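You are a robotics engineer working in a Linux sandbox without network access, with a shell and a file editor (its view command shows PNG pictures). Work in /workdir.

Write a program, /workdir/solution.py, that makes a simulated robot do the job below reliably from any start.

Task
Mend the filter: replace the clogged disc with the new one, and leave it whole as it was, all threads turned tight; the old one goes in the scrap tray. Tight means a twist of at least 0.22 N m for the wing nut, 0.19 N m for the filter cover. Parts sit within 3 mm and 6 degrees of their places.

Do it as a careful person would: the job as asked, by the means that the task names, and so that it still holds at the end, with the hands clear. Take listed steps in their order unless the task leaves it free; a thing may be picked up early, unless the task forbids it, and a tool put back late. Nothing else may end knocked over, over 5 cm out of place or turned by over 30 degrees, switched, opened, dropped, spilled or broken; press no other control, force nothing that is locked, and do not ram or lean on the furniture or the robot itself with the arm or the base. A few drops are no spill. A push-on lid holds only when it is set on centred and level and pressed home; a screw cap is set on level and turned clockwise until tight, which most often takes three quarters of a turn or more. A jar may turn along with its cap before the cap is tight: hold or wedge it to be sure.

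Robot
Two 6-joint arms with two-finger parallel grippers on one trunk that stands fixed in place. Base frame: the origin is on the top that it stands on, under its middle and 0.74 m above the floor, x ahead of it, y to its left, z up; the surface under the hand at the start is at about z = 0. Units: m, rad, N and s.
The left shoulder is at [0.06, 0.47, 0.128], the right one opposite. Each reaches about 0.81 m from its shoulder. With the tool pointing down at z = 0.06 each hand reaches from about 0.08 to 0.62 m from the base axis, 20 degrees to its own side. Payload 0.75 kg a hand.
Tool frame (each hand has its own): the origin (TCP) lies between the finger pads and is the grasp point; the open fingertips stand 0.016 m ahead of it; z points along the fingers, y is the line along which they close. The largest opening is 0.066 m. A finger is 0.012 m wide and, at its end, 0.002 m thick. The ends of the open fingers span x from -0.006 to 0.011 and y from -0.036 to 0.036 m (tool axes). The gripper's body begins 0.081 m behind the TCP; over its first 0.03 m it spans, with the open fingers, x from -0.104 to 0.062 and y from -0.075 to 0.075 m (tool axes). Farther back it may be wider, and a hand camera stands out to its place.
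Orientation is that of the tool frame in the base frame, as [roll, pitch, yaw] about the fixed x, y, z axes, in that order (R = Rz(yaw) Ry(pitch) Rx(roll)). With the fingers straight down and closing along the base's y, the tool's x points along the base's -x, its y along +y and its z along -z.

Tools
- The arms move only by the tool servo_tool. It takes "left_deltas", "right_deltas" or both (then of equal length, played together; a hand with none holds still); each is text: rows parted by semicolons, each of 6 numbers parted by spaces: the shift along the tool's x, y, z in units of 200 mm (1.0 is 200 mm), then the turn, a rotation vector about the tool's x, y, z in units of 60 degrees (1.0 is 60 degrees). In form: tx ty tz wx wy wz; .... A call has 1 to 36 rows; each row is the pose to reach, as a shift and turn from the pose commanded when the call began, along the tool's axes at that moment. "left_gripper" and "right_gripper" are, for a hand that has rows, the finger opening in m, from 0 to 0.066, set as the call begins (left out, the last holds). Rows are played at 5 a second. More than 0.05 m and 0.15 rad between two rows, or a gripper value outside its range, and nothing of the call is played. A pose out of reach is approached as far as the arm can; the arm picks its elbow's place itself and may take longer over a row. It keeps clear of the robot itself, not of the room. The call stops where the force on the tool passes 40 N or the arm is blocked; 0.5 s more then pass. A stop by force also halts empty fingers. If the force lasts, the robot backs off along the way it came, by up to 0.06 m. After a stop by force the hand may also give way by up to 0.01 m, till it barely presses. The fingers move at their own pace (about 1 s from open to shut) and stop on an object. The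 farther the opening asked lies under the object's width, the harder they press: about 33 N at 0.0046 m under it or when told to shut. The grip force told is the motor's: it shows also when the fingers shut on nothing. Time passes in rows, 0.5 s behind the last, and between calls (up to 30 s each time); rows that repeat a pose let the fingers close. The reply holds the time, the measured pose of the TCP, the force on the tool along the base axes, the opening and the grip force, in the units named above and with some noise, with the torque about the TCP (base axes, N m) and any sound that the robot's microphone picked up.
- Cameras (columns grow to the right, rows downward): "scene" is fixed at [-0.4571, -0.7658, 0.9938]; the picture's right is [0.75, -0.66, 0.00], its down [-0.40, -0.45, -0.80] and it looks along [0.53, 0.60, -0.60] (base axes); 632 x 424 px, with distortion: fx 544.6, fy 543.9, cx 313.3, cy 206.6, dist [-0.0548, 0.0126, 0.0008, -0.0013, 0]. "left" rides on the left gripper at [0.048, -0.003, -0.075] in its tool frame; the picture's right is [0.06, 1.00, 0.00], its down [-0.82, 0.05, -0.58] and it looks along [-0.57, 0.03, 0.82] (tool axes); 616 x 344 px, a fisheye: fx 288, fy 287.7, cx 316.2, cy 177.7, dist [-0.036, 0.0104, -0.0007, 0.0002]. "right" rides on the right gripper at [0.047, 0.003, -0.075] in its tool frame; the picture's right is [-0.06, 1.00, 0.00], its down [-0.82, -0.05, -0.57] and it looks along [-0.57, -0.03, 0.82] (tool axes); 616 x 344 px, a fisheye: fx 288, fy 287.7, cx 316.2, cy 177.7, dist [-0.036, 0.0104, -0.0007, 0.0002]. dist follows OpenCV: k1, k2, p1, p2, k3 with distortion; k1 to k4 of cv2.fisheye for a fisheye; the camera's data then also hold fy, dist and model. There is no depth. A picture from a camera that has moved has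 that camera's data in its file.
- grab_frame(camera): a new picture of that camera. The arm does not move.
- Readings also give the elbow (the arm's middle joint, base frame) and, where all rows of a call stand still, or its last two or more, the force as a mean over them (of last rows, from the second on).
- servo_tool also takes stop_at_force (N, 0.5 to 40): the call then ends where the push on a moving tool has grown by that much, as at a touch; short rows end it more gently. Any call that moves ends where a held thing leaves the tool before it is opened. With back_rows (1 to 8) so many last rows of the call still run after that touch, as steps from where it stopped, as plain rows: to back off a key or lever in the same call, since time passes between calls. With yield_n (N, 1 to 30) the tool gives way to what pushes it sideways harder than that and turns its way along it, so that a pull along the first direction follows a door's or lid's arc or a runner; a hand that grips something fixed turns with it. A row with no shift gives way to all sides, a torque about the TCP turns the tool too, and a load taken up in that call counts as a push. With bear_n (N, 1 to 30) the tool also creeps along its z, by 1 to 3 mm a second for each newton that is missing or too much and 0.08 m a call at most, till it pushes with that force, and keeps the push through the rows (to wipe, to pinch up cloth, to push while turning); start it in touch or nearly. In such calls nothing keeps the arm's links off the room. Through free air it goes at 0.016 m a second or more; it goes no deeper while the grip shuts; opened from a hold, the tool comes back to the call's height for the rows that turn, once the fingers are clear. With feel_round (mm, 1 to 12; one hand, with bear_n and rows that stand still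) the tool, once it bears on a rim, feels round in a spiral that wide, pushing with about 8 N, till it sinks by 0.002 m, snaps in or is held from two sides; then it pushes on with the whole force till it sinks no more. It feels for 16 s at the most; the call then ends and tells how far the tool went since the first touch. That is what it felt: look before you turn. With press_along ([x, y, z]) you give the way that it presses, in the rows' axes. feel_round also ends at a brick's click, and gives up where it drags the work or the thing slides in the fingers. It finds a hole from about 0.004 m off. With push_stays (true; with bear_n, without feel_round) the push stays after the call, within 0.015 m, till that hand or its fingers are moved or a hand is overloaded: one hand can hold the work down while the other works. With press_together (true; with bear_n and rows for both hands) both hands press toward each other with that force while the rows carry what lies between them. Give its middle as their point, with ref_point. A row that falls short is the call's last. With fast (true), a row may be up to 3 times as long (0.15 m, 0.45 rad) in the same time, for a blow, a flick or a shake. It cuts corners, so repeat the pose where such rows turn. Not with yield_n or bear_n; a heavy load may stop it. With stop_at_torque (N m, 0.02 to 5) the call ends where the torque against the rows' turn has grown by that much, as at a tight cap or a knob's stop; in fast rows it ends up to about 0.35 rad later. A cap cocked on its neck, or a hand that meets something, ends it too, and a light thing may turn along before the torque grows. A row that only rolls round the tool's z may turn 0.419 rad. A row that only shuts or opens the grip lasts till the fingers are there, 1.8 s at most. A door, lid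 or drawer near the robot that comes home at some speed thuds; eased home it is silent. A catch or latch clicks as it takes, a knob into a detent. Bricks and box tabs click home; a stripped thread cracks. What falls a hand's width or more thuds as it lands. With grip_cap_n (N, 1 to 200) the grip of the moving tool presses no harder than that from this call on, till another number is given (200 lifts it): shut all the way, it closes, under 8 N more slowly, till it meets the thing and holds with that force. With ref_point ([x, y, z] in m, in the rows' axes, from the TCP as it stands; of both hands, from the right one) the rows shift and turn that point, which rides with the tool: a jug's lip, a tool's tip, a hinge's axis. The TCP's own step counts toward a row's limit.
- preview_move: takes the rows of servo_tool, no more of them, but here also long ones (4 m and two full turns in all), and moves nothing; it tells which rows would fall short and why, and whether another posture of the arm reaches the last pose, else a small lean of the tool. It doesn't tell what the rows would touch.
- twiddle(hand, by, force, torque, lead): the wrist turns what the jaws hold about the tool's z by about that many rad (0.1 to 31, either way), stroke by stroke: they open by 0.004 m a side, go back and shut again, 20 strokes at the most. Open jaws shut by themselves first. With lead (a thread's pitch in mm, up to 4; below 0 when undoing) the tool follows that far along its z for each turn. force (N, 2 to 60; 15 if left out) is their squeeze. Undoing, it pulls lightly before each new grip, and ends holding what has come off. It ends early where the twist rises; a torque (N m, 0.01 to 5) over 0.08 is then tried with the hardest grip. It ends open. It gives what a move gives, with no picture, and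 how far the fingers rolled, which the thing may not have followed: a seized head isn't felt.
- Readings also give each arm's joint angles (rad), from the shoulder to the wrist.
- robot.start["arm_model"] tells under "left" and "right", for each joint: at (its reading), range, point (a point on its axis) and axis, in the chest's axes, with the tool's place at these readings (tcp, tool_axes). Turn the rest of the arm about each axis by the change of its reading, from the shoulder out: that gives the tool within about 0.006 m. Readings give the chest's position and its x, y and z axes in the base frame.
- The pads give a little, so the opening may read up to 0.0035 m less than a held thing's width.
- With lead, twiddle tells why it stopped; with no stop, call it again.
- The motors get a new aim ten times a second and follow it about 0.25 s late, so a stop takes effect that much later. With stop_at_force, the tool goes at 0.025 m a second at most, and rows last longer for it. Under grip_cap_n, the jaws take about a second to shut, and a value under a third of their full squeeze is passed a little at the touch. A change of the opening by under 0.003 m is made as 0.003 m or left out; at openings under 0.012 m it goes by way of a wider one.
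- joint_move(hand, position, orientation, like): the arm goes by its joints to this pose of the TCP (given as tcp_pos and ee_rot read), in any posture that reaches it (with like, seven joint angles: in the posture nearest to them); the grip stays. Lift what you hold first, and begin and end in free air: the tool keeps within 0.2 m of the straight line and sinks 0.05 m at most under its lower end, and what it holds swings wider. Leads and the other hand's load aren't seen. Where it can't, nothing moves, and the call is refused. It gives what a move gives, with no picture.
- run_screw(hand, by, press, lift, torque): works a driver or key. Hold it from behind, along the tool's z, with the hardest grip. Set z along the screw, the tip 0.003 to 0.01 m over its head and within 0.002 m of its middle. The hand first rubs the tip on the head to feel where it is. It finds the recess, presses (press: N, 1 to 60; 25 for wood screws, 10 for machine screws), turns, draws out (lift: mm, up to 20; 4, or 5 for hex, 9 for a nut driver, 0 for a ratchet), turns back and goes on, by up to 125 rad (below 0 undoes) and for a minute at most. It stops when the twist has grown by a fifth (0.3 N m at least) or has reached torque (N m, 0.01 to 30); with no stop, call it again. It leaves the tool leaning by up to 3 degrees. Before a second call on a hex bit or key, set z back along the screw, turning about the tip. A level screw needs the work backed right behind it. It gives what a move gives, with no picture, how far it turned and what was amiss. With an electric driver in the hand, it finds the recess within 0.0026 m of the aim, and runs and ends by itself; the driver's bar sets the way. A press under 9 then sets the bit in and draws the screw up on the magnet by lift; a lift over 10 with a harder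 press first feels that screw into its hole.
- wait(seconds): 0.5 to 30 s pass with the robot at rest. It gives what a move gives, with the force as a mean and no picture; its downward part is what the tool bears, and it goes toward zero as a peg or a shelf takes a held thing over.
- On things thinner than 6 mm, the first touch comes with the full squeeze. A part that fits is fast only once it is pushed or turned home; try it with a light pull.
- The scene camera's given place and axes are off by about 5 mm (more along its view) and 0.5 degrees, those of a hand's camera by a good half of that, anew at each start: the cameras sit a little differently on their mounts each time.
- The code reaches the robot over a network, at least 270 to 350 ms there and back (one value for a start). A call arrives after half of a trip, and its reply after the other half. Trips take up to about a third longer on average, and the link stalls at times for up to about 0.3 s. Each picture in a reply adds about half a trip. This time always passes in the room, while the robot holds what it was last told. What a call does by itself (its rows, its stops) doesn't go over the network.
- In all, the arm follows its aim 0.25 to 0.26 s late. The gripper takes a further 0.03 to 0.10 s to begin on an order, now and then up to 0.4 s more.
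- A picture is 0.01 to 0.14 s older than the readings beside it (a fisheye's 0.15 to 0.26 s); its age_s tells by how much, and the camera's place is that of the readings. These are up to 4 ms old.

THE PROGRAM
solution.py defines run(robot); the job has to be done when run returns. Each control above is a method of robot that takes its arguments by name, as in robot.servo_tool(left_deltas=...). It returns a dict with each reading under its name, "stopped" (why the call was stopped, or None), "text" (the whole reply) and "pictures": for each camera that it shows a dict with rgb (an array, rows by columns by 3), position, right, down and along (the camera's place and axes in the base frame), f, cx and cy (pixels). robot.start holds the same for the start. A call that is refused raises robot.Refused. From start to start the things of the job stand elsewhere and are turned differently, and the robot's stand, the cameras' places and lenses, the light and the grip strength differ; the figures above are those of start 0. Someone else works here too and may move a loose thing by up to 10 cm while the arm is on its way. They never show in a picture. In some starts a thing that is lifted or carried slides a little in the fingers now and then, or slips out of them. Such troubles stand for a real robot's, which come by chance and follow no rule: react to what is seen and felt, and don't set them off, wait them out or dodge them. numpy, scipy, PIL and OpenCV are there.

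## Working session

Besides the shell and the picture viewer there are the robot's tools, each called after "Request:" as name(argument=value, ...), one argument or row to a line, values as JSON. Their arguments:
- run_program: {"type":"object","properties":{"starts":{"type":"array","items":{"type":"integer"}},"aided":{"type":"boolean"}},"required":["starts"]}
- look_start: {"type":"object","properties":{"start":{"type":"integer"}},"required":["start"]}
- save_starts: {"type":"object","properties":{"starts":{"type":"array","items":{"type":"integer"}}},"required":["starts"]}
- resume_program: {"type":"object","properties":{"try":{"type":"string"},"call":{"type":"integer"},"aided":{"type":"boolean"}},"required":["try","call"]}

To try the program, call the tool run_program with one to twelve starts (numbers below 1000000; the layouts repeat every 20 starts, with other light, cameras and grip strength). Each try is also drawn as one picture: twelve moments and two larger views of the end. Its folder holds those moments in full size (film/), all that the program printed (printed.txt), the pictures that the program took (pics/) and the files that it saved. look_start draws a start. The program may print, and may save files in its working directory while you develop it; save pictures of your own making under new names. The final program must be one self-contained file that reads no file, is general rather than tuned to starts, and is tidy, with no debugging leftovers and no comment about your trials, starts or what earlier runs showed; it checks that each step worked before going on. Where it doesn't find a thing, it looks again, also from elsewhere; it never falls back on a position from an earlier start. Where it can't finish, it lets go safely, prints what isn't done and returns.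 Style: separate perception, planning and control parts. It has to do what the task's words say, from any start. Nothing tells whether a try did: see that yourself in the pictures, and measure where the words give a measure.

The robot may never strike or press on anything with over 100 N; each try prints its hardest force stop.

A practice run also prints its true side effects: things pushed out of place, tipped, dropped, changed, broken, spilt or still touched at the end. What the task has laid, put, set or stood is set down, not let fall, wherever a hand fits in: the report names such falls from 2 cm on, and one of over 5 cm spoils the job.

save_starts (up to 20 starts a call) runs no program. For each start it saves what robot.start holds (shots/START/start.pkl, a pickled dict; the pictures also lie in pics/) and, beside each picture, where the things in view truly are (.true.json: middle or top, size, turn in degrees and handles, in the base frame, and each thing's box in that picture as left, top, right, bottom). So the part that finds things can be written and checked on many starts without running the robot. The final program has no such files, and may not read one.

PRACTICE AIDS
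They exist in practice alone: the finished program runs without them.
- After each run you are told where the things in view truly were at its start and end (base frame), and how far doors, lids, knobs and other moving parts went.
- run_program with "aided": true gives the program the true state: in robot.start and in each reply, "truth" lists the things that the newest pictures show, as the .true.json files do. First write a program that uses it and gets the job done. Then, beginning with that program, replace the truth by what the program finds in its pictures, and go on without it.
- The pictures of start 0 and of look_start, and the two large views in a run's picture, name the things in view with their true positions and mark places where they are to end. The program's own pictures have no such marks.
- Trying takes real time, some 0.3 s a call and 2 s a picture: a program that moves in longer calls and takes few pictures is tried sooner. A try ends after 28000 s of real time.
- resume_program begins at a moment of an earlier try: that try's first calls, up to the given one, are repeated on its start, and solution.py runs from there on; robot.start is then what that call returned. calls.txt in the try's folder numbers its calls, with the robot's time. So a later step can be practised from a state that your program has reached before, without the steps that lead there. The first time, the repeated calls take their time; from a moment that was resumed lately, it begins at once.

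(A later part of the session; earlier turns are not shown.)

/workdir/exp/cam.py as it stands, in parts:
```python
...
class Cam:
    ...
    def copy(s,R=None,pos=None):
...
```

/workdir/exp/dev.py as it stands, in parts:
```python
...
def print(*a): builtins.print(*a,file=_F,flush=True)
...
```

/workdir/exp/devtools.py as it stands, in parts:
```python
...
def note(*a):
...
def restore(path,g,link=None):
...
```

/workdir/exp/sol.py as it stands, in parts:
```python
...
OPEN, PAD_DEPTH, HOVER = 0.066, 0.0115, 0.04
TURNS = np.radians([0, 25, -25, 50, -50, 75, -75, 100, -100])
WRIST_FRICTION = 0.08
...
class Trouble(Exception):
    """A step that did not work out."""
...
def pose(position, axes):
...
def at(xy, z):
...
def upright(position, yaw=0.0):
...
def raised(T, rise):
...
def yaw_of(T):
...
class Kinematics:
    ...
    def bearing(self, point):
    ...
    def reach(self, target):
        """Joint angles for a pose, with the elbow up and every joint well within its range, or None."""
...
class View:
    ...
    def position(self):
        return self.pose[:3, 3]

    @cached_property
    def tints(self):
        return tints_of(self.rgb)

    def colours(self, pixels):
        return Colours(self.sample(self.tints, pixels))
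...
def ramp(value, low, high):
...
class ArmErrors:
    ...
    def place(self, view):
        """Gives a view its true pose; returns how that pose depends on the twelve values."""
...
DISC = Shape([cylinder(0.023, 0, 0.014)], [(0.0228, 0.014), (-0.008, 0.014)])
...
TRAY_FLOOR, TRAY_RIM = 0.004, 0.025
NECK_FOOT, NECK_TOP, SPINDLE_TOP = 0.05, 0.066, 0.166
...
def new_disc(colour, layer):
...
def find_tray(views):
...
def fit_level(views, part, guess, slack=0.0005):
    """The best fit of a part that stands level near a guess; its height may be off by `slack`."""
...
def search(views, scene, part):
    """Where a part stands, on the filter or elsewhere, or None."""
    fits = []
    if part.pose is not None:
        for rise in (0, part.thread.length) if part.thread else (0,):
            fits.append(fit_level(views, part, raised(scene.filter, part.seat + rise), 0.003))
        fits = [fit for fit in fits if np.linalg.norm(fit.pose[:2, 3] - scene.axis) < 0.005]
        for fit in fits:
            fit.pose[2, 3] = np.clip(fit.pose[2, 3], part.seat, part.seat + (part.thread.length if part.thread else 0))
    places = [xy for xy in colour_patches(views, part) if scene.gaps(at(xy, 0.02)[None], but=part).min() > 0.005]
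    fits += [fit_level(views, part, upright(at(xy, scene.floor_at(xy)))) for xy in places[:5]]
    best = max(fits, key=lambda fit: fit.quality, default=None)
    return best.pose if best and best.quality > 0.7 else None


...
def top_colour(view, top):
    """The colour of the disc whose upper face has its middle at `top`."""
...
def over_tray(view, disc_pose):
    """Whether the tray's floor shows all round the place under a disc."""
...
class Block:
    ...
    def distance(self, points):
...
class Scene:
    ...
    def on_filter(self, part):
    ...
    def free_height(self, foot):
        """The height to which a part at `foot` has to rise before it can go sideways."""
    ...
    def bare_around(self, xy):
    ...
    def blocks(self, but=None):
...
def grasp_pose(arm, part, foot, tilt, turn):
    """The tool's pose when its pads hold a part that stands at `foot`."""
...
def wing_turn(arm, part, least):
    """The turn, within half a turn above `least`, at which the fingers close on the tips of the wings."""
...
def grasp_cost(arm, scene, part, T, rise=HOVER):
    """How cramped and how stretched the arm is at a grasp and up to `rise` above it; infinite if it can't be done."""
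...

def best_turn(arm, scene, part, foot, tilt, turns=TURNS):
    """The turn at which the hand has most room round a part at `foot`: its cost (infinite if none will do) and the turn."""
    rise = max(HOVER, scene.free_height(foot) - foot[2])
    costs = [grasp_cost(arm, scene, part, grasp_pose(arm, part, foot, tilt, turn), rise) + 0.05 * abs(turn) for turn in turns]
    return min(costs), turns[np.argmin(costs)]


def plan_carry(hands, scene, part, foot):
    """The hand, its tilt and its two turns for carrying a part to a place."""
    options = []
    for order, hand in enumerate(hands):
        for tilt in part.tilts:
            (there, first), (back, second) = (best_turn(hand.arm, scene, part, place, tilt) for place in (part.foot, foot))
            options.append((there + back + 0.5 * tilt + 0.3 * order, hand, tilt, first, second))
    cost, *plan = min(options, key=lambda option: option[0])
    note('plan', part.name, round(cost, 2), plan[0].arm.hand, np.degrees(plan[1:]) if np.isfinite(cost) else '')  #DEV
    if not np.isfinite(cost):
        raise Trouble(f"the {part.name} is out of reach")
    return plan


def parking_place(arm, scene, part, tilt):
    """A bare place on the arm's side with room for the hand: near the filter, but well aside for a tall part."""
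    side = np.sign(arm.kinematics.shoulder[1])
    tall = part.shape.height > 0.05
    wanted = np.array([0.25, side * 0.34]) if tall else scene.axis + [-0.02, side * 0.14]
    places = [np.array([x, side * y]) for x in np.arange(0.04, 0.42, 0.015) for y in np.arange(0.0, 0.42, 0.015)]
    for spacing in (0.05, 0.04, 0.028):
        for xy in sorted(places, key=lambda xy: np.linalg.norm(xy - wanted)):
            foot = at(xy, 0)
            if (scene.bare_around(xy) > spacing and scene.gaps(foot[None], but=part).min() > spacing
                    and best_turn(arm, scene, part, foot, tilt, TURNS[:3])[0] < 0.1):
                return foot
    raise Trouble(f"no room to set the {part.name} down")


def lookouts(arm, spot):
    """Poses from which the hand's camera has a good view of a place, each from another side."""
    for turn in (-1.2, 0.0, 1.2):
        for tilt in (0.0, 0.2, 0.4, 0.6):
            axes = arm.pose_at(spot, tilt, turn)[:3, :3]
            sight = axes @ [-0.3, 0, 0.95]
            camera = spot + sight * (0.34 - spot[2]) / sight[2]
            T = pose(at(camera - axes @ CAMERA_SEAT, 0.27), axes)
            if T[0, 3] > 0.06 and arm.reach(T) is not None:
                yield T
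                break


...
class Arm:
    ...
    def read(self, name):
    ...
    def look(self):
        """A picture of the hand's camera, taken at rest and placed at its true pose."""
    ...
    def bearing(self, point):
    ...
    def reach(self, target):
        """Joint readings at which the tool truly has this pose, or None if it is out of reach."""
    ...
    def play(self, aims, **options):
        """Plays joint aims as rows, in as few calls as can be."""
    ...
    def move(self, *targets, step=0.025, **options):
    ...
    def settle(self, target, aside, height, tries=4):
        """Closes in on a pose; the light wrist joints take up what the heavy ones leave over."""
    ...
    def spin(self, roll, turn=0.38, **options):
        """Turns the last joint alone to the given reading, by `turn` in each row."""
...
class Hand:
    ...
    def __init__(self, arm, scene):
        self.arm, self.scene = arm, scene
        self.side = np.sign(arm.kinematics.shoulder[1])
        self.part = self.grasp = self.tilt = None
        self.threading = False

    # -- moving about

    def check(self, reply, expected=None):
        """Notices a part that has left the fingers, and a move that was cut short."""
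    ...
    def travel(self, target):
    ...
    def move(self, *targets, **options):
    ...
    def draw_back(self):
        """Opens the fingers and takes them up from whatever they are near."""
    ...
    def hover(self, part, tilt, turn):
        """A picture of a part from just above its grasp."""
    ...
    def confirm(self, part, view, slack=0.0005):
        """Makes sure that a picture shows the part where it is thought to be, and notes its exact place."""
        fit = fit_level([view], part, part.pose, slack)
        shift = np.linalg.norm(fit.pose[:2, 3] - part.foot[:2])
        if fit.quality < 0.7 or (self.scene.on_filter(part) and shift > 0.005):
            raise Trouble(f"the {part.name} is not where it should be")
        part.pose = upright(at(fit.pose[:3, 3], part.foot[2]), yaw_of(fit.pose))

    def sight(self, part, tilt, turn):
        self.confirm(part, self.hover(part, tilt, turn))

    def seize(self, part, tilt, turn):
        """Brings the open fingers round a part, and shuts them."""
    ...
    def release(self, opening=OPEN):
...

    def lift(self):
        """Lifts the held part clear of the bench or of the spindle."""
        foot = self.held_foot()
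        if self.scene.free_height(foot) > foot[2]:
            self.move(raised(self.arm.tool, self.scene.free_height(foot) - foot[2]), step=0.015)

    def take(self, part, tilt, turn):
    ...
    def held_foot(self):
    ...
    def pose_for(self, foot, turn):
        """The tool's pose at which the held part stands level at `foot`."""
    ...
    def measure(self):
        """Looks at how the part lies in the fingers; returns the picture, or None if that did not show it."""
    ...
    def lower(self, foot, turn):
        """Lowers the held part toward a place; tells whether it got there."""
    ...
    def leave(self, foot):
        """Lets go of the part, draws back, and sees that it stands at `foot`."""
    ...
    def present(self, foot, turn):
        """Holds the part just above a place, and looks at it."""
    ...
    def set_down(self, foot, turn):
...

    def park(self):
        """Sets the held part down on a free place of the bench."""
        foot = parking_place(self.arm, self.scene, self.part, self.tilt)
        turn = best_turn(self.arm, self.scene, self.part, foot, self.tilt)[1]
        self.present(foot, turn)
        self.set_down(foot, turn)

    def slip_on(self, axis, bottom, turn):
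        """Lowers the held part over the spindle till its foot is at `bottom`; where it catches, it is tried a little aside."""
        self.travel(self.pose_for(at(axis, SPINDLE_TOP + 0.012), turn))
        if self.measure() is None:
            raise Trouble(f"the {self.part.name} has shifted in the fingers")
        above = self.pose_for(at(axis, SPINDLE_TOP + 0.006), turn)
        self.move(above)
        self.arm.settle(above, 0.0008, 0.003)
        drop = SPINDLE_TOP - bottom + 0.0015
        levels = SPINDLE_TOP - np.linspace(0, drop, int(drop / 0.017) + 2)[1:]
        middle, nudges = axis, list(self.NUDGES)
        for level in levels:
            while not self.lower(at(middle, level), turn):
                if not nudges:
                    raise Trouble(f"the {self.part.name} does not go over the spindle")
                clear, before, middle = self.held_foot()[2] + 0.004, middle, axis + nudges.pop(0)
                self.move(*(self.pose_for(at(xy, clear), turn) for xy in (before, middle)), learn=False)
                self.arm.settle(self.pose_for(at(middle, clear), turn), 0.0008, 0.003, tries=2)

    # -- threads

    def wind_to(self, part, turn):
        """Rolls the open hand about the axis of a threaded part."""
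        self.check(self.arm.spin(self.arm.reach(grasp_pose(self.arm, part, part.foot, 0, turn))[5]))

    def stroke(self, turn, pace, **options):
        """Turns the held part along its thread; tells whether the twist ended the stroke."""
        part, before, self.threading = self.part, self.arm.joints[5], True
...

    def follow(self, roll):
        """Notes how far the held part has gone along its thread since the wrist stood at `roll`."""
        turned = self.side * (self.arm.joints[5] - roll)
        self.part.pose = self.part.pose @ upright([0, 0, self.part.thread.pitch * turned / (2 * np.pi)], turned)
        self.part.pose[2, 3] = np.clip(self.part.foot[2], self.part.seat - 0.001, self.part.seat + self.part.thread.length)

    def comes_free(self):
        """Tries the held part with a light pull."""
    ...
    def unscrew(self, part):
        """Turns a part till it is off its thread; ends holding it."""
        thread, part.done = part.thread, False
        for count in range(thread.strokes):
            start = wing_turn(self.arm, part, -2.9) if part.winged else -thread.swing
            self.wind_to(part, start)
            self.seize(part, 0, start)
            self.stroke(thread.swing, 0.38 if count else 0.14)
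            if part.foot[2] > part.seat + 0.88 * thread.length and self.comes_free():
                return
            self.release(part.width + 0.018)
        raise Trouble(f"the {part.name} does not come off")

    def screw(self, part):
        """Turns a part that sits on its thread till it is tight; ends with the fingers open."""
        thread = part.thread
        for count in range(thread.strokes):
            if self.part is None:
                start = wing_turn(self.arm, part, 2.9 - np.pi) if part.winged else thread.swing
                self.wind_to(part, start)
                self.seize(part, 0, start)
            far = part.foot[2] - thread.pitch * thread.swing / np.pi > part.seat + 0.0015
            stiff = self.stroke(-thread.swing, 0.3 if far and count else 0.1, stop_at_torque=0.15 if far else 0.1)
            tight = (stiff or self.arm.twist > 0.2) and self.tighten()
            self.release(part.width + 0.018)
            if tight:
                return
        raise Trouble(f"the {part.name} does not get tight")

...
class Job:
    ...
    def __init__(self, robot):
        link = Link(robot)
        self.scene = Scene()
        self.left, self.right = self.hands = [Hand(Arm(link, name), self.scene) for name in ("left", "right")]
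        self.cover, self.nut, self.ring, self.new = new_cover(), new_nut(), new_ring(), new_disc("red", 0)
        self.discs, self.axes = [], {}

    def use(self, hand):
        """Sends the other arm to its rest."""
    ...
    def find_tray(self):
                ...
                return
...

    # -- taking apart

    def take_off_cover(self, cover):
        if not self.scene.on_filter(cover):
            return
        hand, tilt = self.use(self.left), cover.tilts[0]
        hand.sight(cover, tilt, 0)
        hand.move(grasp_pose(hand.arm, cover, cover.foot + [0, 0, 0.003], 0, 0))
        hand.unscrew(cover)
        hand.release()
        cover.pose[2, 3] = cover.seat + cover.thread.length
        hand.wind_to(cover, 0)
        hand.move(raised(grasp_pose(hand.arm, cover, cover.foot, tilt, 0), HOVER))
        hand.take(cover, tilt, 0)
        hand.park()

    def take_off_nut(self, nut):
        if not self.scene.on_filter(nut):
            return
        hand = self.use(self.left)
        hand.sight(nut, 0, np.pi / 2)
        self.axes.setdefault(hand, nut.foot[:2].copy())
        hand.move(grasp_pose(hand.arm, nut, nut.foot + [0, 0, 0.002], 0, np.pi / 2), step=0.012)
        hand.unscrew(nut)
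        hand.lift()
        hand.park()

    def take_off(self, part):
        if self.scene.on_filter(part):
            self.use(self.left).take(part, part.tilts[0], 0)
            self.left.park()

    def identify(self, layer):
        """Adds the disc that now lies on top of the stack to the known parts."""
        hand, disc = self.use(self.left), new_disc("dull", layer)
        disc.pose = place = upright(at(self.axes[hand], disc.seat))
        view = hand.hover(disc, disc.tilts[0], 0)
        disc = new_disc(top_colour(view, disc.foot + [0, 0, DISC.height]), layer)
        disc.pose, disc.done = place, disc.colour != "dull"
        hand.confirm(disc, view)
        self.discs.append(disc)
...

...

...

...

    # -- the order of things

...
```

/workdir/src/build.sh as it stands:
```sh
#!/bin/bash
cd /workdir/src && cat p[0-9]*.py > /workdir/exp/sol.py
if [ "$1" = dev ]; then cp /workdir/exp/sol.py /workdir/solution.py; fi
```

```bash
cd /workdir/src; cp -r /workdir/src /workdir/tmp/src_016; python3 - <<'EOF'
import re
def sub(f, a, b, n=1):
    s=open(f).read(); assert s.count(a)>=1, (f,a); 
    if n==1: assert s.count(a)==1,(f,a,s.count(a))
    open(f,'w').write(s.replace(a,b))

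s=open('p5_plan.py').read()
i=s.index('def best_turn('); j=s.index('def lookouts(')
s=s[:i]+'''def best_turn(arm, scene, part, foot, tilt, turns=TURNS):
    """The turn at which the hand has most room round a part at `foot`: its cost (infinite if none will do) and the turn."""
    rise = max(HOVER, scene.free_height(foot) - foot[2])
    costs = [grasp_cost(arm, scene, part, grasp_pose(arm, part, foot, tilt, turn), rise) + 0.05 * abs(turn) for turn in turns]
    return min(costs), turns[np.argmin(costs)]


def best_grasp(arm, scene, part, tilt):
    """The like for taking a part from where it stands."""
    turns = wing_turn(arm, part, -np.pi) + np.array([0, np.pi]) if part.winged else TURNS
    return best_turn(arm, scene, part, part.foot, tilt, turns)


def parking_place(arm, scene, part, tilt, taker=None):
    """A bare place with room for the hand, and for the arm that is to take the part up again: cost, turn and place.

    Places near the filter are preferred, but for a tall part those well aside."""
    side = np.sign((taker or arm).kinematics.shoulder[1])
    wanted = np.array([0.25, side * 0.34]) if part.shape.height > 0.05 else scene.axis + [-0.02, side * 0.14]
    places = np.array([[x, y, 0] for x in np.arange(-0.03, 0.45, 0.015) for y in np.arange(-0.42, 0.43, 0.015)])
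    room = np.minimum(np.min([block.distance(places) for block in scene.blocks(but=part)], 0),
                      [scene.bare_around(place[:2]) for place in places])
    costs = 1.5 * np.linalg.norm(places[:, :2] - wanted, axis=1) + ramp(room, 0.055, 0.03)
    best = np.inf, None, None
    for cost, foot in sorted(zip(costs[room > 0.03], places[room > 0.03]), key=lambda pair: pair[0]):
        if cost > best[0] - 0.03:
            break
        more, turn = best_turn(arm, scene, part, foot, tilt, TURNS[:5])
        if taker and np.isfinite(more):
            more += best_turn(taker, scene, part, foot, part.tilts[0], TURNS[:5])[0]
        if cost + more < best[0]:
            best = cost + more, turn, foot
    return best


def plan_carry(hands, scene, part, foot=None):
    """The hand, its tilt and its two turns for carrying a part to a place, or else to a parking place."""
    options = []
    for order, hand in enumerate(hands):
        for tilt in part.tilts:
            cost, first = best_grasp(hand.arm, scene, part, tilt)
            cost += 0.5 * tilt + 0.3 * order
            if cost < min([option[0] for option in options], default=np.inf):
                more, second, *_ = (parking_place(hand.arm, scene, part, tilt) if foot is None
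                                    else best_turn(hand.arm, scene, part, foot, tilt))
                options.append((cost + more, hand, tilt, first, second))
    cost, *plan = min(options, key=lambda option: option[0], default=[np.inf])
    note('plan', part.name, round(cost, 2), *((plan[0].arm.hand, np.degrees(plan[1:])) if np.isfinite(cost) else ''))  #DEV
    return plan if np.isfinite(cost) else None


'''+s[j:]
open('p5_plan.py','w').write(s)

sub('p7_hand.py','''        self.threading = False

    # -- moving about''','''        self.threading, self.axes = False, {}

    def axis_for(self, part):
        """The filter's axis as this hand has seen it in handling parts of the same shape."""
        return self.axes.get(part.shape, self.scene.axis)

    # -- moving about''')
sub('p7_hand.py','''        part.pose = upright(at(fit.pose[:3, 3], part.foot[2]), yaw_of(fit.pose))
''','''        part.pose = upright(at(fit.pose[:3, 3], part.foot[2]), yaw_of(fit.pose))
        if self.scene.on_filter(part):
            self.axes.setdefault(part.shape, part.foot[:2].copy())
''')
sub('p7_hand.py','''    def park(self):
        """Sets the held part down on a free place of the bench."""
        foot = parking_place(self.arm, self.scene, self.part, self.tilt)
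        turn = best_turn(self.arm, self.scene, self.part, foot, self.tilt)[1]
        self.present(foot, turn)
''','''    def park(self, taker=None):
        """Sets the held part down on a free place of the bench."""
        _, turn, foot = parking_place(self.arm, self.scene, self.part, self.tilt, taker)
        if foot is None:
            raise Trouble(f"there is no room to set the {self.part.name} down")
        self.present(foot, turn)
''')
s=open('p7_hand.py').read()
i=s.index('    def slip_on('); j=s.index('    # -- threads')
s=s[:i]+'''    def slip_on(self, turn):
        """Lowers the held part over the spindle as far as it goes; where it catches, it is tried a little aside."""
        part, axis = self.part, self.axis_for(self.part)
        self.travel(self.pose_for(at(axis, SPINDLE_TOP + 0.012), turn))
        if self.measure() is None:
            raise Trouble(f"the {part.name} has shifted in the fingers")
        above = self.pose_for(at(axis, SPINDLE_TOP + 0.006), turn)
        self.move(above)
        self.arm.settle(above, 0.0008, 0.003)
        drop = SPINDLE_TOP - part.entry + 0.0015
        levels = SPINDLE_TOP - np.linspace(0, drop, int(drop / 0.017) + 2)[1:]
        middle, nudges = axis, list(self.NUDGES)
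        for level in levels:
            while not self.lower(at(middle, level), turn) or (part.winged and not self.start_thread(middle, turn)):
                if not nudges:
                    raise Trouble(f"the {part.name} does not go over the spindle")
                clear, before, middle = self.held_foot()[2] + 0.004, middle, axis + nudges.pop(0)
                self.move(*(self.pose_for(at(xy, clear), turn) for xy in (before, middle)), learn=False)
                self.arm.settle(self.pose_for(at(middle, clear), turn), 0.0008, 0.003, tries=2)

'''+s[j:]
i=s.index('    def wind_to('); j=s.index('    def follow(')
s=s[:i]+'''    def roll_for(self, part, turn):
        joints = self.arm.reach(grasp_pose(self.arm, part, part.foot, 0, turn))
        if joints is None:
            raise Trouble(f"the {part.name} is out of reach")
        return joints[5]

    def wind_to(self, part, turn):
        """Rolls the hand about the axis of a threaded part."""
        self.check(self.arm.spin(self.roll_for(part, turn)))

    def stroke(self, turn, pace, **options):
        """Turns the held part along its thread; tells whether the twist ended the stroke."""
        part, before, self.threading = self.part, self.arm.joints[5], True
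        reply = self.arm.spin(self.roll_for(part, turn), pace, learn=False, **options)
        self.follow(before)
        note('stroke', round(np.degrees(self.arm.joints[5] - before)), part.foot * 1000, self.arm.twist, self.arm.width)  #DEV
        return self.check(reply, expected="torque")

'''+s[j:]
i=s.index('    def screw('); 
s=s[:i]+'''    def start_thread(self, middle, turn):
        """Presses the held nut on and gives it a first turn; tells whether the thread holds it then."""
        part = self.part
        self.move(self.pose_for(at(middle, part.entry - 0.004), turn), learn=False)
        part.pose = upright(at(self.axis_for(part), part.entry), yaw_of(self.arm.tool @ self.grasp))
        stiff = self.stroke(-2.6, 0.1, stop_at_torque=0.15)
        if stiff or self.comes_free():
            self.stroke(turn, 0.2)
            self.threading = False
        return self.threading

    def screw(self, part):
        """Turns a part that sits on its thread till it is tight; ends with the fingers open."""
        thread = part.thread
        for count in range(thread.strokes):
            start = wing_turn(self.arm, part, 2.9 - np.pi) if part.winged else thread.swing
            self.wind_to(part, start)
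            self.seize(part, 0, start)
            far = part.foot[2] - thread.pitch * thread.swing / np.pi > part.seat + 0.0015
            stiff = self.stroke(-thread.swing, 0.3 if far and count else 0.1, stop_at_torque=0.15 if far else 0.1)
            tight = (stiff or self.arm.twist > 0.2) and self.tighten()
            self.loosen(part)
            if tight:
                return
        raise Trouble(f"the {part.name} does not get tight")

    def tighten(self):
        """Turns on in ever smaller steps; tells whether the twist got well past what makes the thread tight."""
        wanted, before, tight = 1.5 * self.part.thread.tight + WRIST_FRICTION, self.arm.joints[5], False
        for _ in range(40):
            step = 0.015 + 0.025 * ramp(abs(self.arm.twist), wanted, 0)
            aim = self.arm.aim - [0, 0, 0, 0, 0, self.side * step]
            if tight or abs(aim[5]) > 2.95:
                break
            self.check(self.arm.play([aim] * 3))
            tight = self.arm.twist > wanted
            note('tighten', self.arm.twist, round(np.degrees(self.arm.joints[5] - before), 1))  #DEV
        self.follow(before)
        self.check(self.arm.play([np.r_[self.arm.aim[:5], self.arm.joints[5]]]))
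        return tight
'''
s=s.replace('''            self.release(part.width + 0.018)
        raise Trouble(f"the {part.name} does not come off")''','''            self.loosen(part)
        raise Trouble(f"the {part.name} does not come off")''')
s=s.replace('''    def lift(self):''','''    def loosen(self, part):
        """Opens the fingers just enough to turn them round a part."""
        self.release(part.width + 0.018)

    def lift(self):''')
open('p7_hand.py','w').write(s)

sub('p2z_things.py','''        return self.pose[:3, 3]
''','''        return self.pose[:3, 3]

    @property
    def entry(self):
        """The height at which the part comes to rest on the filter before it is turned."""
        return self.seat + (self.thread.length if self.thread else 0)
''')

sub('p4_scene.py','''        for rise in (0, part.thread.length) if part.thread else (0,):
            fits.append(fit_level(views, part, raised(scene.filter, part.seat + rise), 0.003))
        fits = [fit for fit in fits if np.linalg.norm(fit.pose[:2, 3] - scene.axis) < 0.005]
        for fit in fits:
            fit.pose[2, 3] = np.clip(fit.pose[2, 3], part.seat, part.seat + (part.thread.length if part.thread else 0))
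''','''        for height in {part.seat, part.entry}:
            fit = fit_level(views, part, raised(scene.filter, height), 0.003)
            foot = at(scene.axis, np.clip(fit.pose[2, 3], part.seat, part.entry))
            if np.linalg.norm(fit.pose[:3, 3] - foot) < 0.005:
                fit.pose[2, 3] = foot[2]
                fits.append(fit)
''')

s=open('p8_job.py').read()
i=s.index('    # -- taking apart'); j=s.index('    # -- the order of things')
s=s[:i]+'''    # -- taking apart

    def plan(self, part, foot=None, hands=None):
        """How to carry a part; one that no hand can take all the way is first passed over by way of the bench."""
        hands = hands or self.hands
        plan = plan_carry(hands, self.scene, part, foot)
        if plan is None and not self.scene.on_filter(part):
            other = plan_carry(self.hands, self.scene, part)
            if other is not None:
                hand, tilt, turn, _ = other
                self.use(hand).take(part, tilt, turn)
                hand.park(hands[0].arm)
                plan = plan_carry(hands, self.scene, part, foot)
        if plan is None:
            raise Trouble(f"the {part.name} is out of reach")
        self.use(plan[0])
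        return plan

    def take_off_cover(self, cover):
        if not self.scene.on_filter(cover):
            return
        hand, tilt = self.use(self.left), cover.tilts[0]
        hand.sight(cover, tilt, 0)
        hand.move(grasp_pose(hand.arm, cover, cover.foot + [0, 0, 0.003], 0, 0))
        hand.unscrew(cover)
        hand.release()
        cover.pose[2, 3] = cover.entry
        hand.wind_to(cover, 0)
        hand.move(raised(grasp_pose(hand.arm, cover, cover.foot, tilt, 0), HOVER))
        hand.take(cover, tilt, 0)
        hand.park()

    def take_off_nut(self, nut):
        if not self.scene.on_filter(nut):
            return
        hand = self.use(self.left)
        hand.sight(nut, 0, np.pi / 2)
        hand.move(grasp_pose(hand.arm, nut, nut.foot + [0, 0, 0.002], 0, np.pi / 2), step=0.012)
        hand.unscrew(nut)
        hand.lift()
        hand.park()

    def take_off(self, part):
        if self.scene.on_filter(part):
            hand, tilt, turn, _ = self.plan(part)
            hand.take(part, tilt, turn)
            hand.park()

    def identify(self, layer):
        """Adds the disc that now lies on top of the stack to the known parts."""
        hand, disc = self.use(self.left), new_disc("dull", layer)
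        disc.pose = place = upright(at(hand.axis_for(disc), disc.seat))
        view = hand.hover(disc, disc.tilts[0], 0)
        disc = new_disc(top_colour(view, disc.foot + [0, 0, DISC.height]), layer)
        disc.pose, disc.done = place, disc.colour != "dull"
        hand.confirm(disc, view)
        self.discs.append(disc)
        self.scene.parts.append(disc)

    def scrap(self, disc):
        hand, tilt, turn, _ = self.plan(disc, at(self.scene.tray[:3, 3], TRAY_FLOOR))
        hand.take(disc, tilt, turn)
        for _ in range(3):
            foot = at(self.scene.tray[:3, 3], TRAY_FLOOR)
            cost, turn = best_turn(hand.arm, self.scene, disc, foot, tilt)
            if not np.isfinite(cost):
                break
            view = hand.present(foot, turn) or hand.arm.look()
            if over_tray(view, view.tool @ hand.grasp):
                view = hand.set_down(foot, turn)
                disc.done = over_tray(view, disc.pose)
                break
            self.find_tray()
        if not disc.done:
            raise Trouble("the clogged disc did not get into the tray")

    # -- putting together

    def put_on(self, part):
        if self.scene.on_filter(part):
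            self.use(self.left).sight(part, part.tilts[0], 0)
        else:
            hand, tilt, first, second = self.plan(part, at(self.scene.axis, part.seat))
            hand.take(part, tilt, first)
            hand.slip_on(second)
            hand.leave(at(hand.axis_for(part), part.seat))
        part.done = True

    def put_on_nut(self, nut):
        if self.scene.on_filter(nut):
            hand = self.use(self.left)
            hand.sight(nut, 0, np.pi / 2)
            hand.move(grasp_pose(hand.arm, nut, nut.foot + [0, 0, 0.002], 0, np.pi / 2), step=0.012)
        else:
            hand, tilt, turn, _ = self.plan(nut, at(self.scene.axis, nut.entry), [self.left])
            hand.take(nut, tilt, turn)
            hand.slip_on(np.pi / 2)
            hand.loosen(nut)
        hand.screw(nut)
        hand.draw_back()
        self.check_seat(hand, nut, self.take_off_nut)

    def put_on_cover(self, cover):
        if self.scene.on_filter(cover):
            hand, tilt = self.use(self.left), cover.tilts[0]
            hand.sight(cover, tilt, 0)
        else:
            hand, tilt, turn, _ = self.plan(cover, at(self.scene.axis, cover.entry), [self.left])
            hand.take(cover, tilt, turn)
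            hand.slip_on(0)
            hand.leave(at(hand.axis_for(cover), cover.entry))
        hand.move(grasp_pose(hand.arm, cover, cover.foot + [0, 0, 0.003], 0, 0))
        hand.screw(cover)
        hand.wind_to(cover, 0)
        hand.move(raised(grasp_pose(hand.arm, cover, cover.foot, tilt, 0), HOVER))
        self.check_seat(hand, cover, self.take_off_cover)

    def check_seat(self, hand, part, take_off):
        """Makes sure that a tight part has gone all the way down its thread; if not, it is taken off again."""
        if part.foot[2] > part.seat + 0.003:
            take_off(part)
            raise Trouble(f"the {part.name} got tight too soon")
        part.pose[2, 3] = part.seat
        hand.confirm(part, hand.arm.look())
        part.done = True

'''+s[j:]
s=s.replace("        self.discs, self.axes = [], {}\n","        self.discs = []\n")
open('p8_job.py','w').write(s)
open('build.sh','w').write('''#!/bin/bash
cd /workdir/src && cat p[0-9]*.py > /workdir/exp/sol.py
if [ "$1" = dev ]; then cp /workdir/exp/sol.py /workdir/solution.py; fi
if [ "$1" = final ]; then grep -v '#DEV' /workdir/exp/sol.py > /workdir/solution.py; fi
''')
EOF
./build.sh; cd ../exp; cat > v7.py <<'EOF'
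import sol,glob,time,sys
from sol import *
import devtools
np.set_printoptions(precision=2,suppress=True)
for s in (7,2,3,10,5,1,8,9,11,12):
    f=sorted(glob.glob(f'/workdir/runs/016_start{s}/state/*.pkl'),key=lambda f:int(f.split('/')[-1][:-4]))[1]
    job,step,args=devtools.restore(f,vars(sol))
    sc=job.scene; print('start',s,'axis',sc.axis,'new',job.new.foot,'tray',sc.tray[:2,3])
    discs=[new_disc('blue',l) for l in (4,3,2,1,0)]
    for d in discs: d.pose=raised(sc.filter,d.seat); sc.parts.append(d)
    order=[job.cover,job.nut,job.ring]+discs[:4]
    for p in order:
        t=time.time()
        plan=plan_carry(job.hands if not p.thread else job.hands[:1],sc,p)
        if plan is None: print('  NONE',p.name); break
        h,tilt,a,b=plan
        c,turn,foot=parking_place(h.arm,sc,p,tilt); p.pose=upright(foot,h.arm.bearing(foot)+turn+np.pi/2)
        print(f'  {p.name:14s}{h.arm.hand:6s} tilt {tilt} first {np.degrees(a):.0f} cost {c:.2f} turn {np.degrees(turn):.0f}',foot[:2],f'{time.time()-t:.1f}s')
    pl=plan_carry(job.hands,sc,discs[4],at(sc.tray[:3,3],TRAY_FLOOR)); print('  scrap',pl and (pl[0].arm.hand,pl[1:])); sc.parts.remove(discs[4])
    out=[]
    for p in [job.new]+order[::-1]:
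        pl=plan_carry(job.hands if not p.thread else job.hands[:1],sc,p,at(sc.axis,p.entry)); out.append(pl and (pl[0].arm.hand[0],round(float(best_grasp(pl[0].arm,sc,p,pl[1])[0]),2))); p.pose=raised(sc.filter,p.seat)
    print('  back',out)
EOF
python3 v7.py
```

```text
start 7 axis [0.19 0.05] new [0.07 0.11 0.  ] tray [ 0.26 -0.22]
  filter cover  left   tilt 0.4 first 0 cost 0.02 turn 0 [0.24 0.35] 0.3s
  wing nut      left   tilt 0.0 first 73 cost 0.05 turn 0 [0.17 0.23] 0.2s
  pressure ring left   tilt 0.35 first 0 cost 0.16 turn 50 [0.09 0.2 ] 0.9s
  blue disc     left   tilt 0.35 first 0 cost 0.24 turn 0 [0.01 0.23] 2.0s
  blue disc     left   tilt 0.35 first 0 cost 0.29 turn 50 [0.24 0.23] 1.4s
  blue disc     left   tilt 0.35 first 0 cost 0.28 turn 0 [-0.01  0.15] 1.4s
  blue disc     right  tilt 0.35 first 0 cost 0.09 turn -25 [ 0.15 -0.12] 2.5s
  scrap ('right', [0.35, np.float64(0.0), np.float64(-0.8726646259971648)])
  back [('l', 0.02), ('l', 0.01), ('l', 0.0), ('l', 0.07), ('l', 0.0), ('l', 0.04), ('l', 0.0), ('l', 0.0)]
start 2 axis [0.24 0.05] new [0.11 0.02 0.  ] tray [ 0.32 -0.22]
  filter cover  left   tilt 0.4 first 0 cost 0.01 turn 0 [0.26 0.35] 0.3s
  wing nut      left   tilt 0.0 first 66 cost 0.07 turn -25 [0.23 0.23] 0.2s
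  pressure ring left   tilt 0.35 first 0 cost 0.14 turn 25 [0.15 0.2 ] 0.8s
  blue disc     left   tilt 0.35 first 0 cost 0.19 turn 50 [0.31 0.23] 0.6s
  blue disc     left   tilt 0.35 first 0 cost 0.19 turn 0 [0.13 0.11] 0.5s
  blue disc     left   tilt 0.35 first 0 cost 0.23 turn 25 [0.34 0.15] 0.8s
  blue disc     left   tilt 0.35 first 0 cost 0.25 turn 25 [0.07 0.17] 1.0s
  scrap ('right', [0.35, np.float64(0.0), np.float64(-0.8726646259971648)])
  back [('l', 0.15), ('l', 0.02), ('l', 0.03), ('l', 0.0), ('l', 0.04), ('l', 0.03), ('l', 0.02), ('l', 0.0)]
start 3 axis [ 0.29 -0.  ] new [ 0.21 -0.16 -0.  ] tray [ 0.36 -0.27]
  filter cover  left   tilt 0.4 first 0 cost 0.01 turn 0 [0.26 0.35] 0.5s
  wing nut      left   tilt 0.0 first 64 cost 0.04 turn 0 [0.27 0.17] 0.2s
  pressure ring left   tilt 0.35 first 0 cost 0.13 turn 25 [0.19 0.14] 0.8s
  blue disc     left   tilt 0.35 first 0 cost 0.16 turn 25 [0.34 0.18] 0.9s
  blue disc     left   tilt 0.35 first 0 cost 0.18 turn 25 [0.21 0.23] 0.7s
  blue disc     left   tilt 0.35 first 0 cost 0.21 turn 25 [0.39 0.11] 1.0s
  blue disc     left   tilt 0.35 first 0 cost 0.19 turn 0 [0.18 0.05] 0.9s
  scrap ('right', [0.35, np.float64(0.0), np.float64(-0.4363323129985824)])
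  back [('r', 0.0), ('l', 0.0), ('l', 0.02), ('l', 0.02), ('l', 0.02), ('l', 0.02), ('l', 0.0), ('l', 0.0)]
start 10 axis [0.24 0.05] new [ 0.19 -0.14 -0.  ] tray [ 0.31 -0.22]
  filter cover  left   tilt 0.4 first 0 cost 0.01 turn 0 [0.26 0.35] 0.3s
  wing nut      left   tilt 0.0 first 67 cost 0.06 turn 0 [0.21 0.23] 0.2s
  pressure ring left   tilt 0.35 first 0 cost 0.15 turn 25 [0.13 0.18] 1.0s
  blue disc     left   tilt 0.35 first 0 cost 0.19 turn 50 [0.3  0.23] 1.3s
  blue disc     left   tilt 0.35 first 0 cost 0.20 turn 0 [0.13 0.09] 1.1s
  blue disc     left   tilt 0.35 first 0 cost 0.23 turn 0 [0.34 0.12] 2.0s
  blue disc     left   tilt 0.35 first 0 cost 0.24 turn 0 [0.06 0.21] 1.8s
  scrap ('right', [0.35, np.float64(0.0), np.float64(-0.8726646259971648)])
  back [('l', 0.04), ('l', 0.0), ('l', 0.01), ('l', 0.01), ('l', 0.05), ('l', 0.02), ('l', 0.0), ('l', 0.0)]
start 5 axis [ 0.24 -0.  ] new [ 0.33 -0.07  0.  ] tray [ 0.22 -0.2 ]
  filter cover  left   tilt 0.4 first 0 cost 0.01 turn 0 [0.26 0.35] 0.4s
  wing nut      left   tilt 0.0 first 69 cost 0.04 turn 0 [0.23 0.17] 0.2s
  pressure ring left   tilt 0.35 first 0 cost 0.15 turn 25 [0.15 0.15] 0.9s
  blue disc     left   tilt 0.35 first 0 cost 0.17 turn 25 [0.3  0.18] 0.9s
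  blue disc     left   tilt 0.35 first 0 cost 0.19 turn 25 [0.18 0.24] 0.9s
  blue disc     left   tilt 0.35 first 0 cost 0.18 turn 0 [0.13 0.06] 0.7s
  blue disc     left   tilt 0.35 first 0 cost 0.25 turn 25 [0.07 0.12] 0.6s
  scrap ('right', [0.35, np.float64(0.0), np.float64(0.8726646259971648)])
  back [('r', 0.46), ('l', 0.02), ('l', 0.0), ('l', 0.02), ('l', 0.02), ('l', 0.03), ('l', 0.0), ('l', 0.0)]
start 1 axis [0.24 0.05] new [ 0.11 -0.18 -0.  ] tray [ 0.31 -0.22]
  filter cover  left   tilt 0.4 first 0 cost 0.01 turn 0 [0.26 0.35] 0.1s
  wing nut      left   tilt 0.0 first 67 cost 0.08 turn -25 [0.23 0.23] 0.1s
  pressure ring left   tilt 0.35 first 0 cost 0.14 turn 25 [0.15 0.2 ] 0.4s
  blue disc     left   tilt 0.35 first 0 cost 0.19 turn 50 [0.31 0.21] 0.7s
  blue disc     left   tilt 0.35 first 0 cost 0.18 turn 0 [0.13 0.11] 0.5s
  blue disc     left   tilt 0.35 first 0 cost 0.24 turn 25 [0.34 0.14] 1.0s
  blue disc     left   tilt 0.35 first 0 cost 0.24 turn 25 [0.07 0.17] 1.0s
  scrap ('right', [0.35, np.float64(0.0), np.float64(-0.8726646259971648)])
  back [('l', 0.21), ('l', 0.02), ('l', 0.04), ('l', 0.0), ('l', 0.05), ('l', 0.03), ('l', 0.02), ('l', 0.0)]
start 8 axis [0.2 0. ] new [ 0.14 -0.25  0.  ] tray [ 0.27 -0.27]
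  filter cover  left   tilt 0.4 first 0 cost 0.01 turn 0 [0.26 0.35] 0.2s
  wing nut      left   tilt 0.0 first 74 cost 0.06 turn 0 [0.18 0.18] 0.1s
  pressure ring left   tilt 0.35 first 0 cost 0.15 turn 50 [0.11 0.15] 0.3s
  blue disc     left   tilt 0.35 first 0 cost 0.15 turn 25 [0.26 0.17] 0.3s
  blue disc     left   tilt 0.35 first 0 cost 0.20 turn 0 [0.07 0.23] 1.3s
  blue disc     left   tilt 0.35 first 0 cost 0.25 turn -25 [0.03 0.12] 0.9s
  blue disc     left   tilt 0.35 first 0 cost 0.29 turn 50 [0.31 0.23] 1.5s
  scrap ('right', [0.35, np.float64(0.0), np.float64(-0.8726646259971648)])
  back [('r', 0.07), ('l', 0.04), ('l', 0.02), ('l', 0.0), ('l', 0.02), ('l', 0.04), ('l', 0.0), ('l', 0.0)]
start 9 axis [0.24 0.05] new [ 0.32 -0.09  0.  ] tray [ 0.32 -0.22]
  filter cover  left   tilt 0.4 first 0 cost 0.01 turn 0 [0.26 0.35] 0.2s
  wing nut      left   tilt 0.0 first 66 cost 0.07 turn -25 [0.23 0.23] 0.1s
  pressure ring left   tilt 0.35 first 0 cost 0.14 turn 25 [0.15 0.2 ] 0.4s
  blue disc     left   tilt 0.35 first 0 cost 0.19 turn 0 [0.13 0.11] 0.6s
  blue disc     left   tilt 0.35 first 0 cost 0.25 turn 25 [0.07 0.17] 0.9s
  blue disc     left   tilt 0.35 first 0 cost 0.27 turn 50 [0.3  0.23] 1.1s
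  blue disc     left   tilt 0.35 first 0 cost 0.31 turn 0 [0.01 0.23] 2.4s
  scrap ('right', [0.35, np.float64(0.0), np.float64(-0.8726646259971648)])
  back [('l', 0.28), ('l', 0.0), ('l', 0.07), ('l', 0.02), ('l', 0.0), ('l', 0.03), ('l', 0.02), ('l', 0.0)]
start 11 axis [0.25 0.05] new [ 0.11 -0.01 -0.  ] tray [ 0.32 -0.22]
  filter cover  left   tilt 0.4 first 0 cost 0.01 turn 0 [0.26 0.35] 0.4s
  wing nut      left   tilt 0.0 first 66 cost 0.08 turn -25 [0.23 0.23] 0.2s
  pressure ring left   tilt 0.35 first 0 cost 0.14 turn 25 [0.15 0.18] 1.1s
  blue disc     left   tilt 0.35 first 0 cost 0.23 turn -25 [0.31 0.21] 2.0s
  blue disc     left   tilt 0.35 first 0 cost 0.20 turn 0 [0.13 0.09] 1.3s
  blue disc     left   tilt 0.35 first 0 cost 0.23 turn 0 [0.07 0.21] 2.2s
  blue disc     left   tilt 0.35 first 0 cost 0.27 turn 0 [0.06 0.12] 1.8s
  scrap ('right', [0.35, np.float64(0.0), np.float64(-0.8726646259971648)])
  back [('l', 0.07), ('l', 0.0), ('l', 0.0), ('l', 0.0), ('l', 0.07), ('l', 0.02), ('l', 0.02), ('l', 0.0)]
start 12 axis [0.24 0.05] new [ 0.11  0.09 -0.  ] tray [ 0.31 -0.22]
  filter cover  left   tilt 0.4 first 0 cost 0.01 turn 0 [0.26 0.35] 0.1s
  wing nut      left   tilt 0.0 first 67 cost 0.08 turn -25 [0.23 0.23] 0.1s
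  pressure ring left   tilt 0.35 first 0 cost 0.13 turn 25 [0.15 0.2 ] 0.4s
  blue disc     left   tilt 0.35 first 0 cost 0.19 turn 50 [0.31 0.21] 0.6s
  blue disc     left   tilt 0.35 first 0 cost 0.22 turn 0 [0.34 0.14] 0.7s
  blue disc     left   tilt 0.35 first 0 cost 0.24 turn 25 [0.07 0.17] 0.7s
  blue disc     left   tilt 0.35 first 0 cost 0.29 turn 25 [0.39 0.24] 1.4s
  scrap ('right', [0.35, np.float64(0.0), np.float64(-0.8726646259971648)])
  back [('l', 0.0), ('l', 0.02), ('l', 0.02), ('l', 0.01), ('l', 0.04), ('l', 0.03), ('l', 0.02), ('l', 0.0)]
```

```bash
cd /workdir/src; cat > build.sh <<'EOF'
#!/bin/bash
cd /workdir/src && cat p[0-9]*.py > /workdir/exp/sol.py
if [ "$1" = dev ]; then (cat /workdir/exp/devtools.py; grep -v 'from devtools import' /workdir/exp/sol.py) > /workdir/solution.py; fi
if [ "$1" = final ]; then grep -v '#DEV' /workdir/exp/sol.py > /workdir/solution.py; fi
EOF
./build.sh dev; cd ..; python3 -c "import solution"; python3 -m pyflakes solution.py 2>&1 | head; free -m; nproc
```

```text
python3.13: No module named pyflakes
               total        used        free      shared  buff/cache   available
Mem:            3984         361        3527          13         328        3623
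Swap:              0           0           0
2
```

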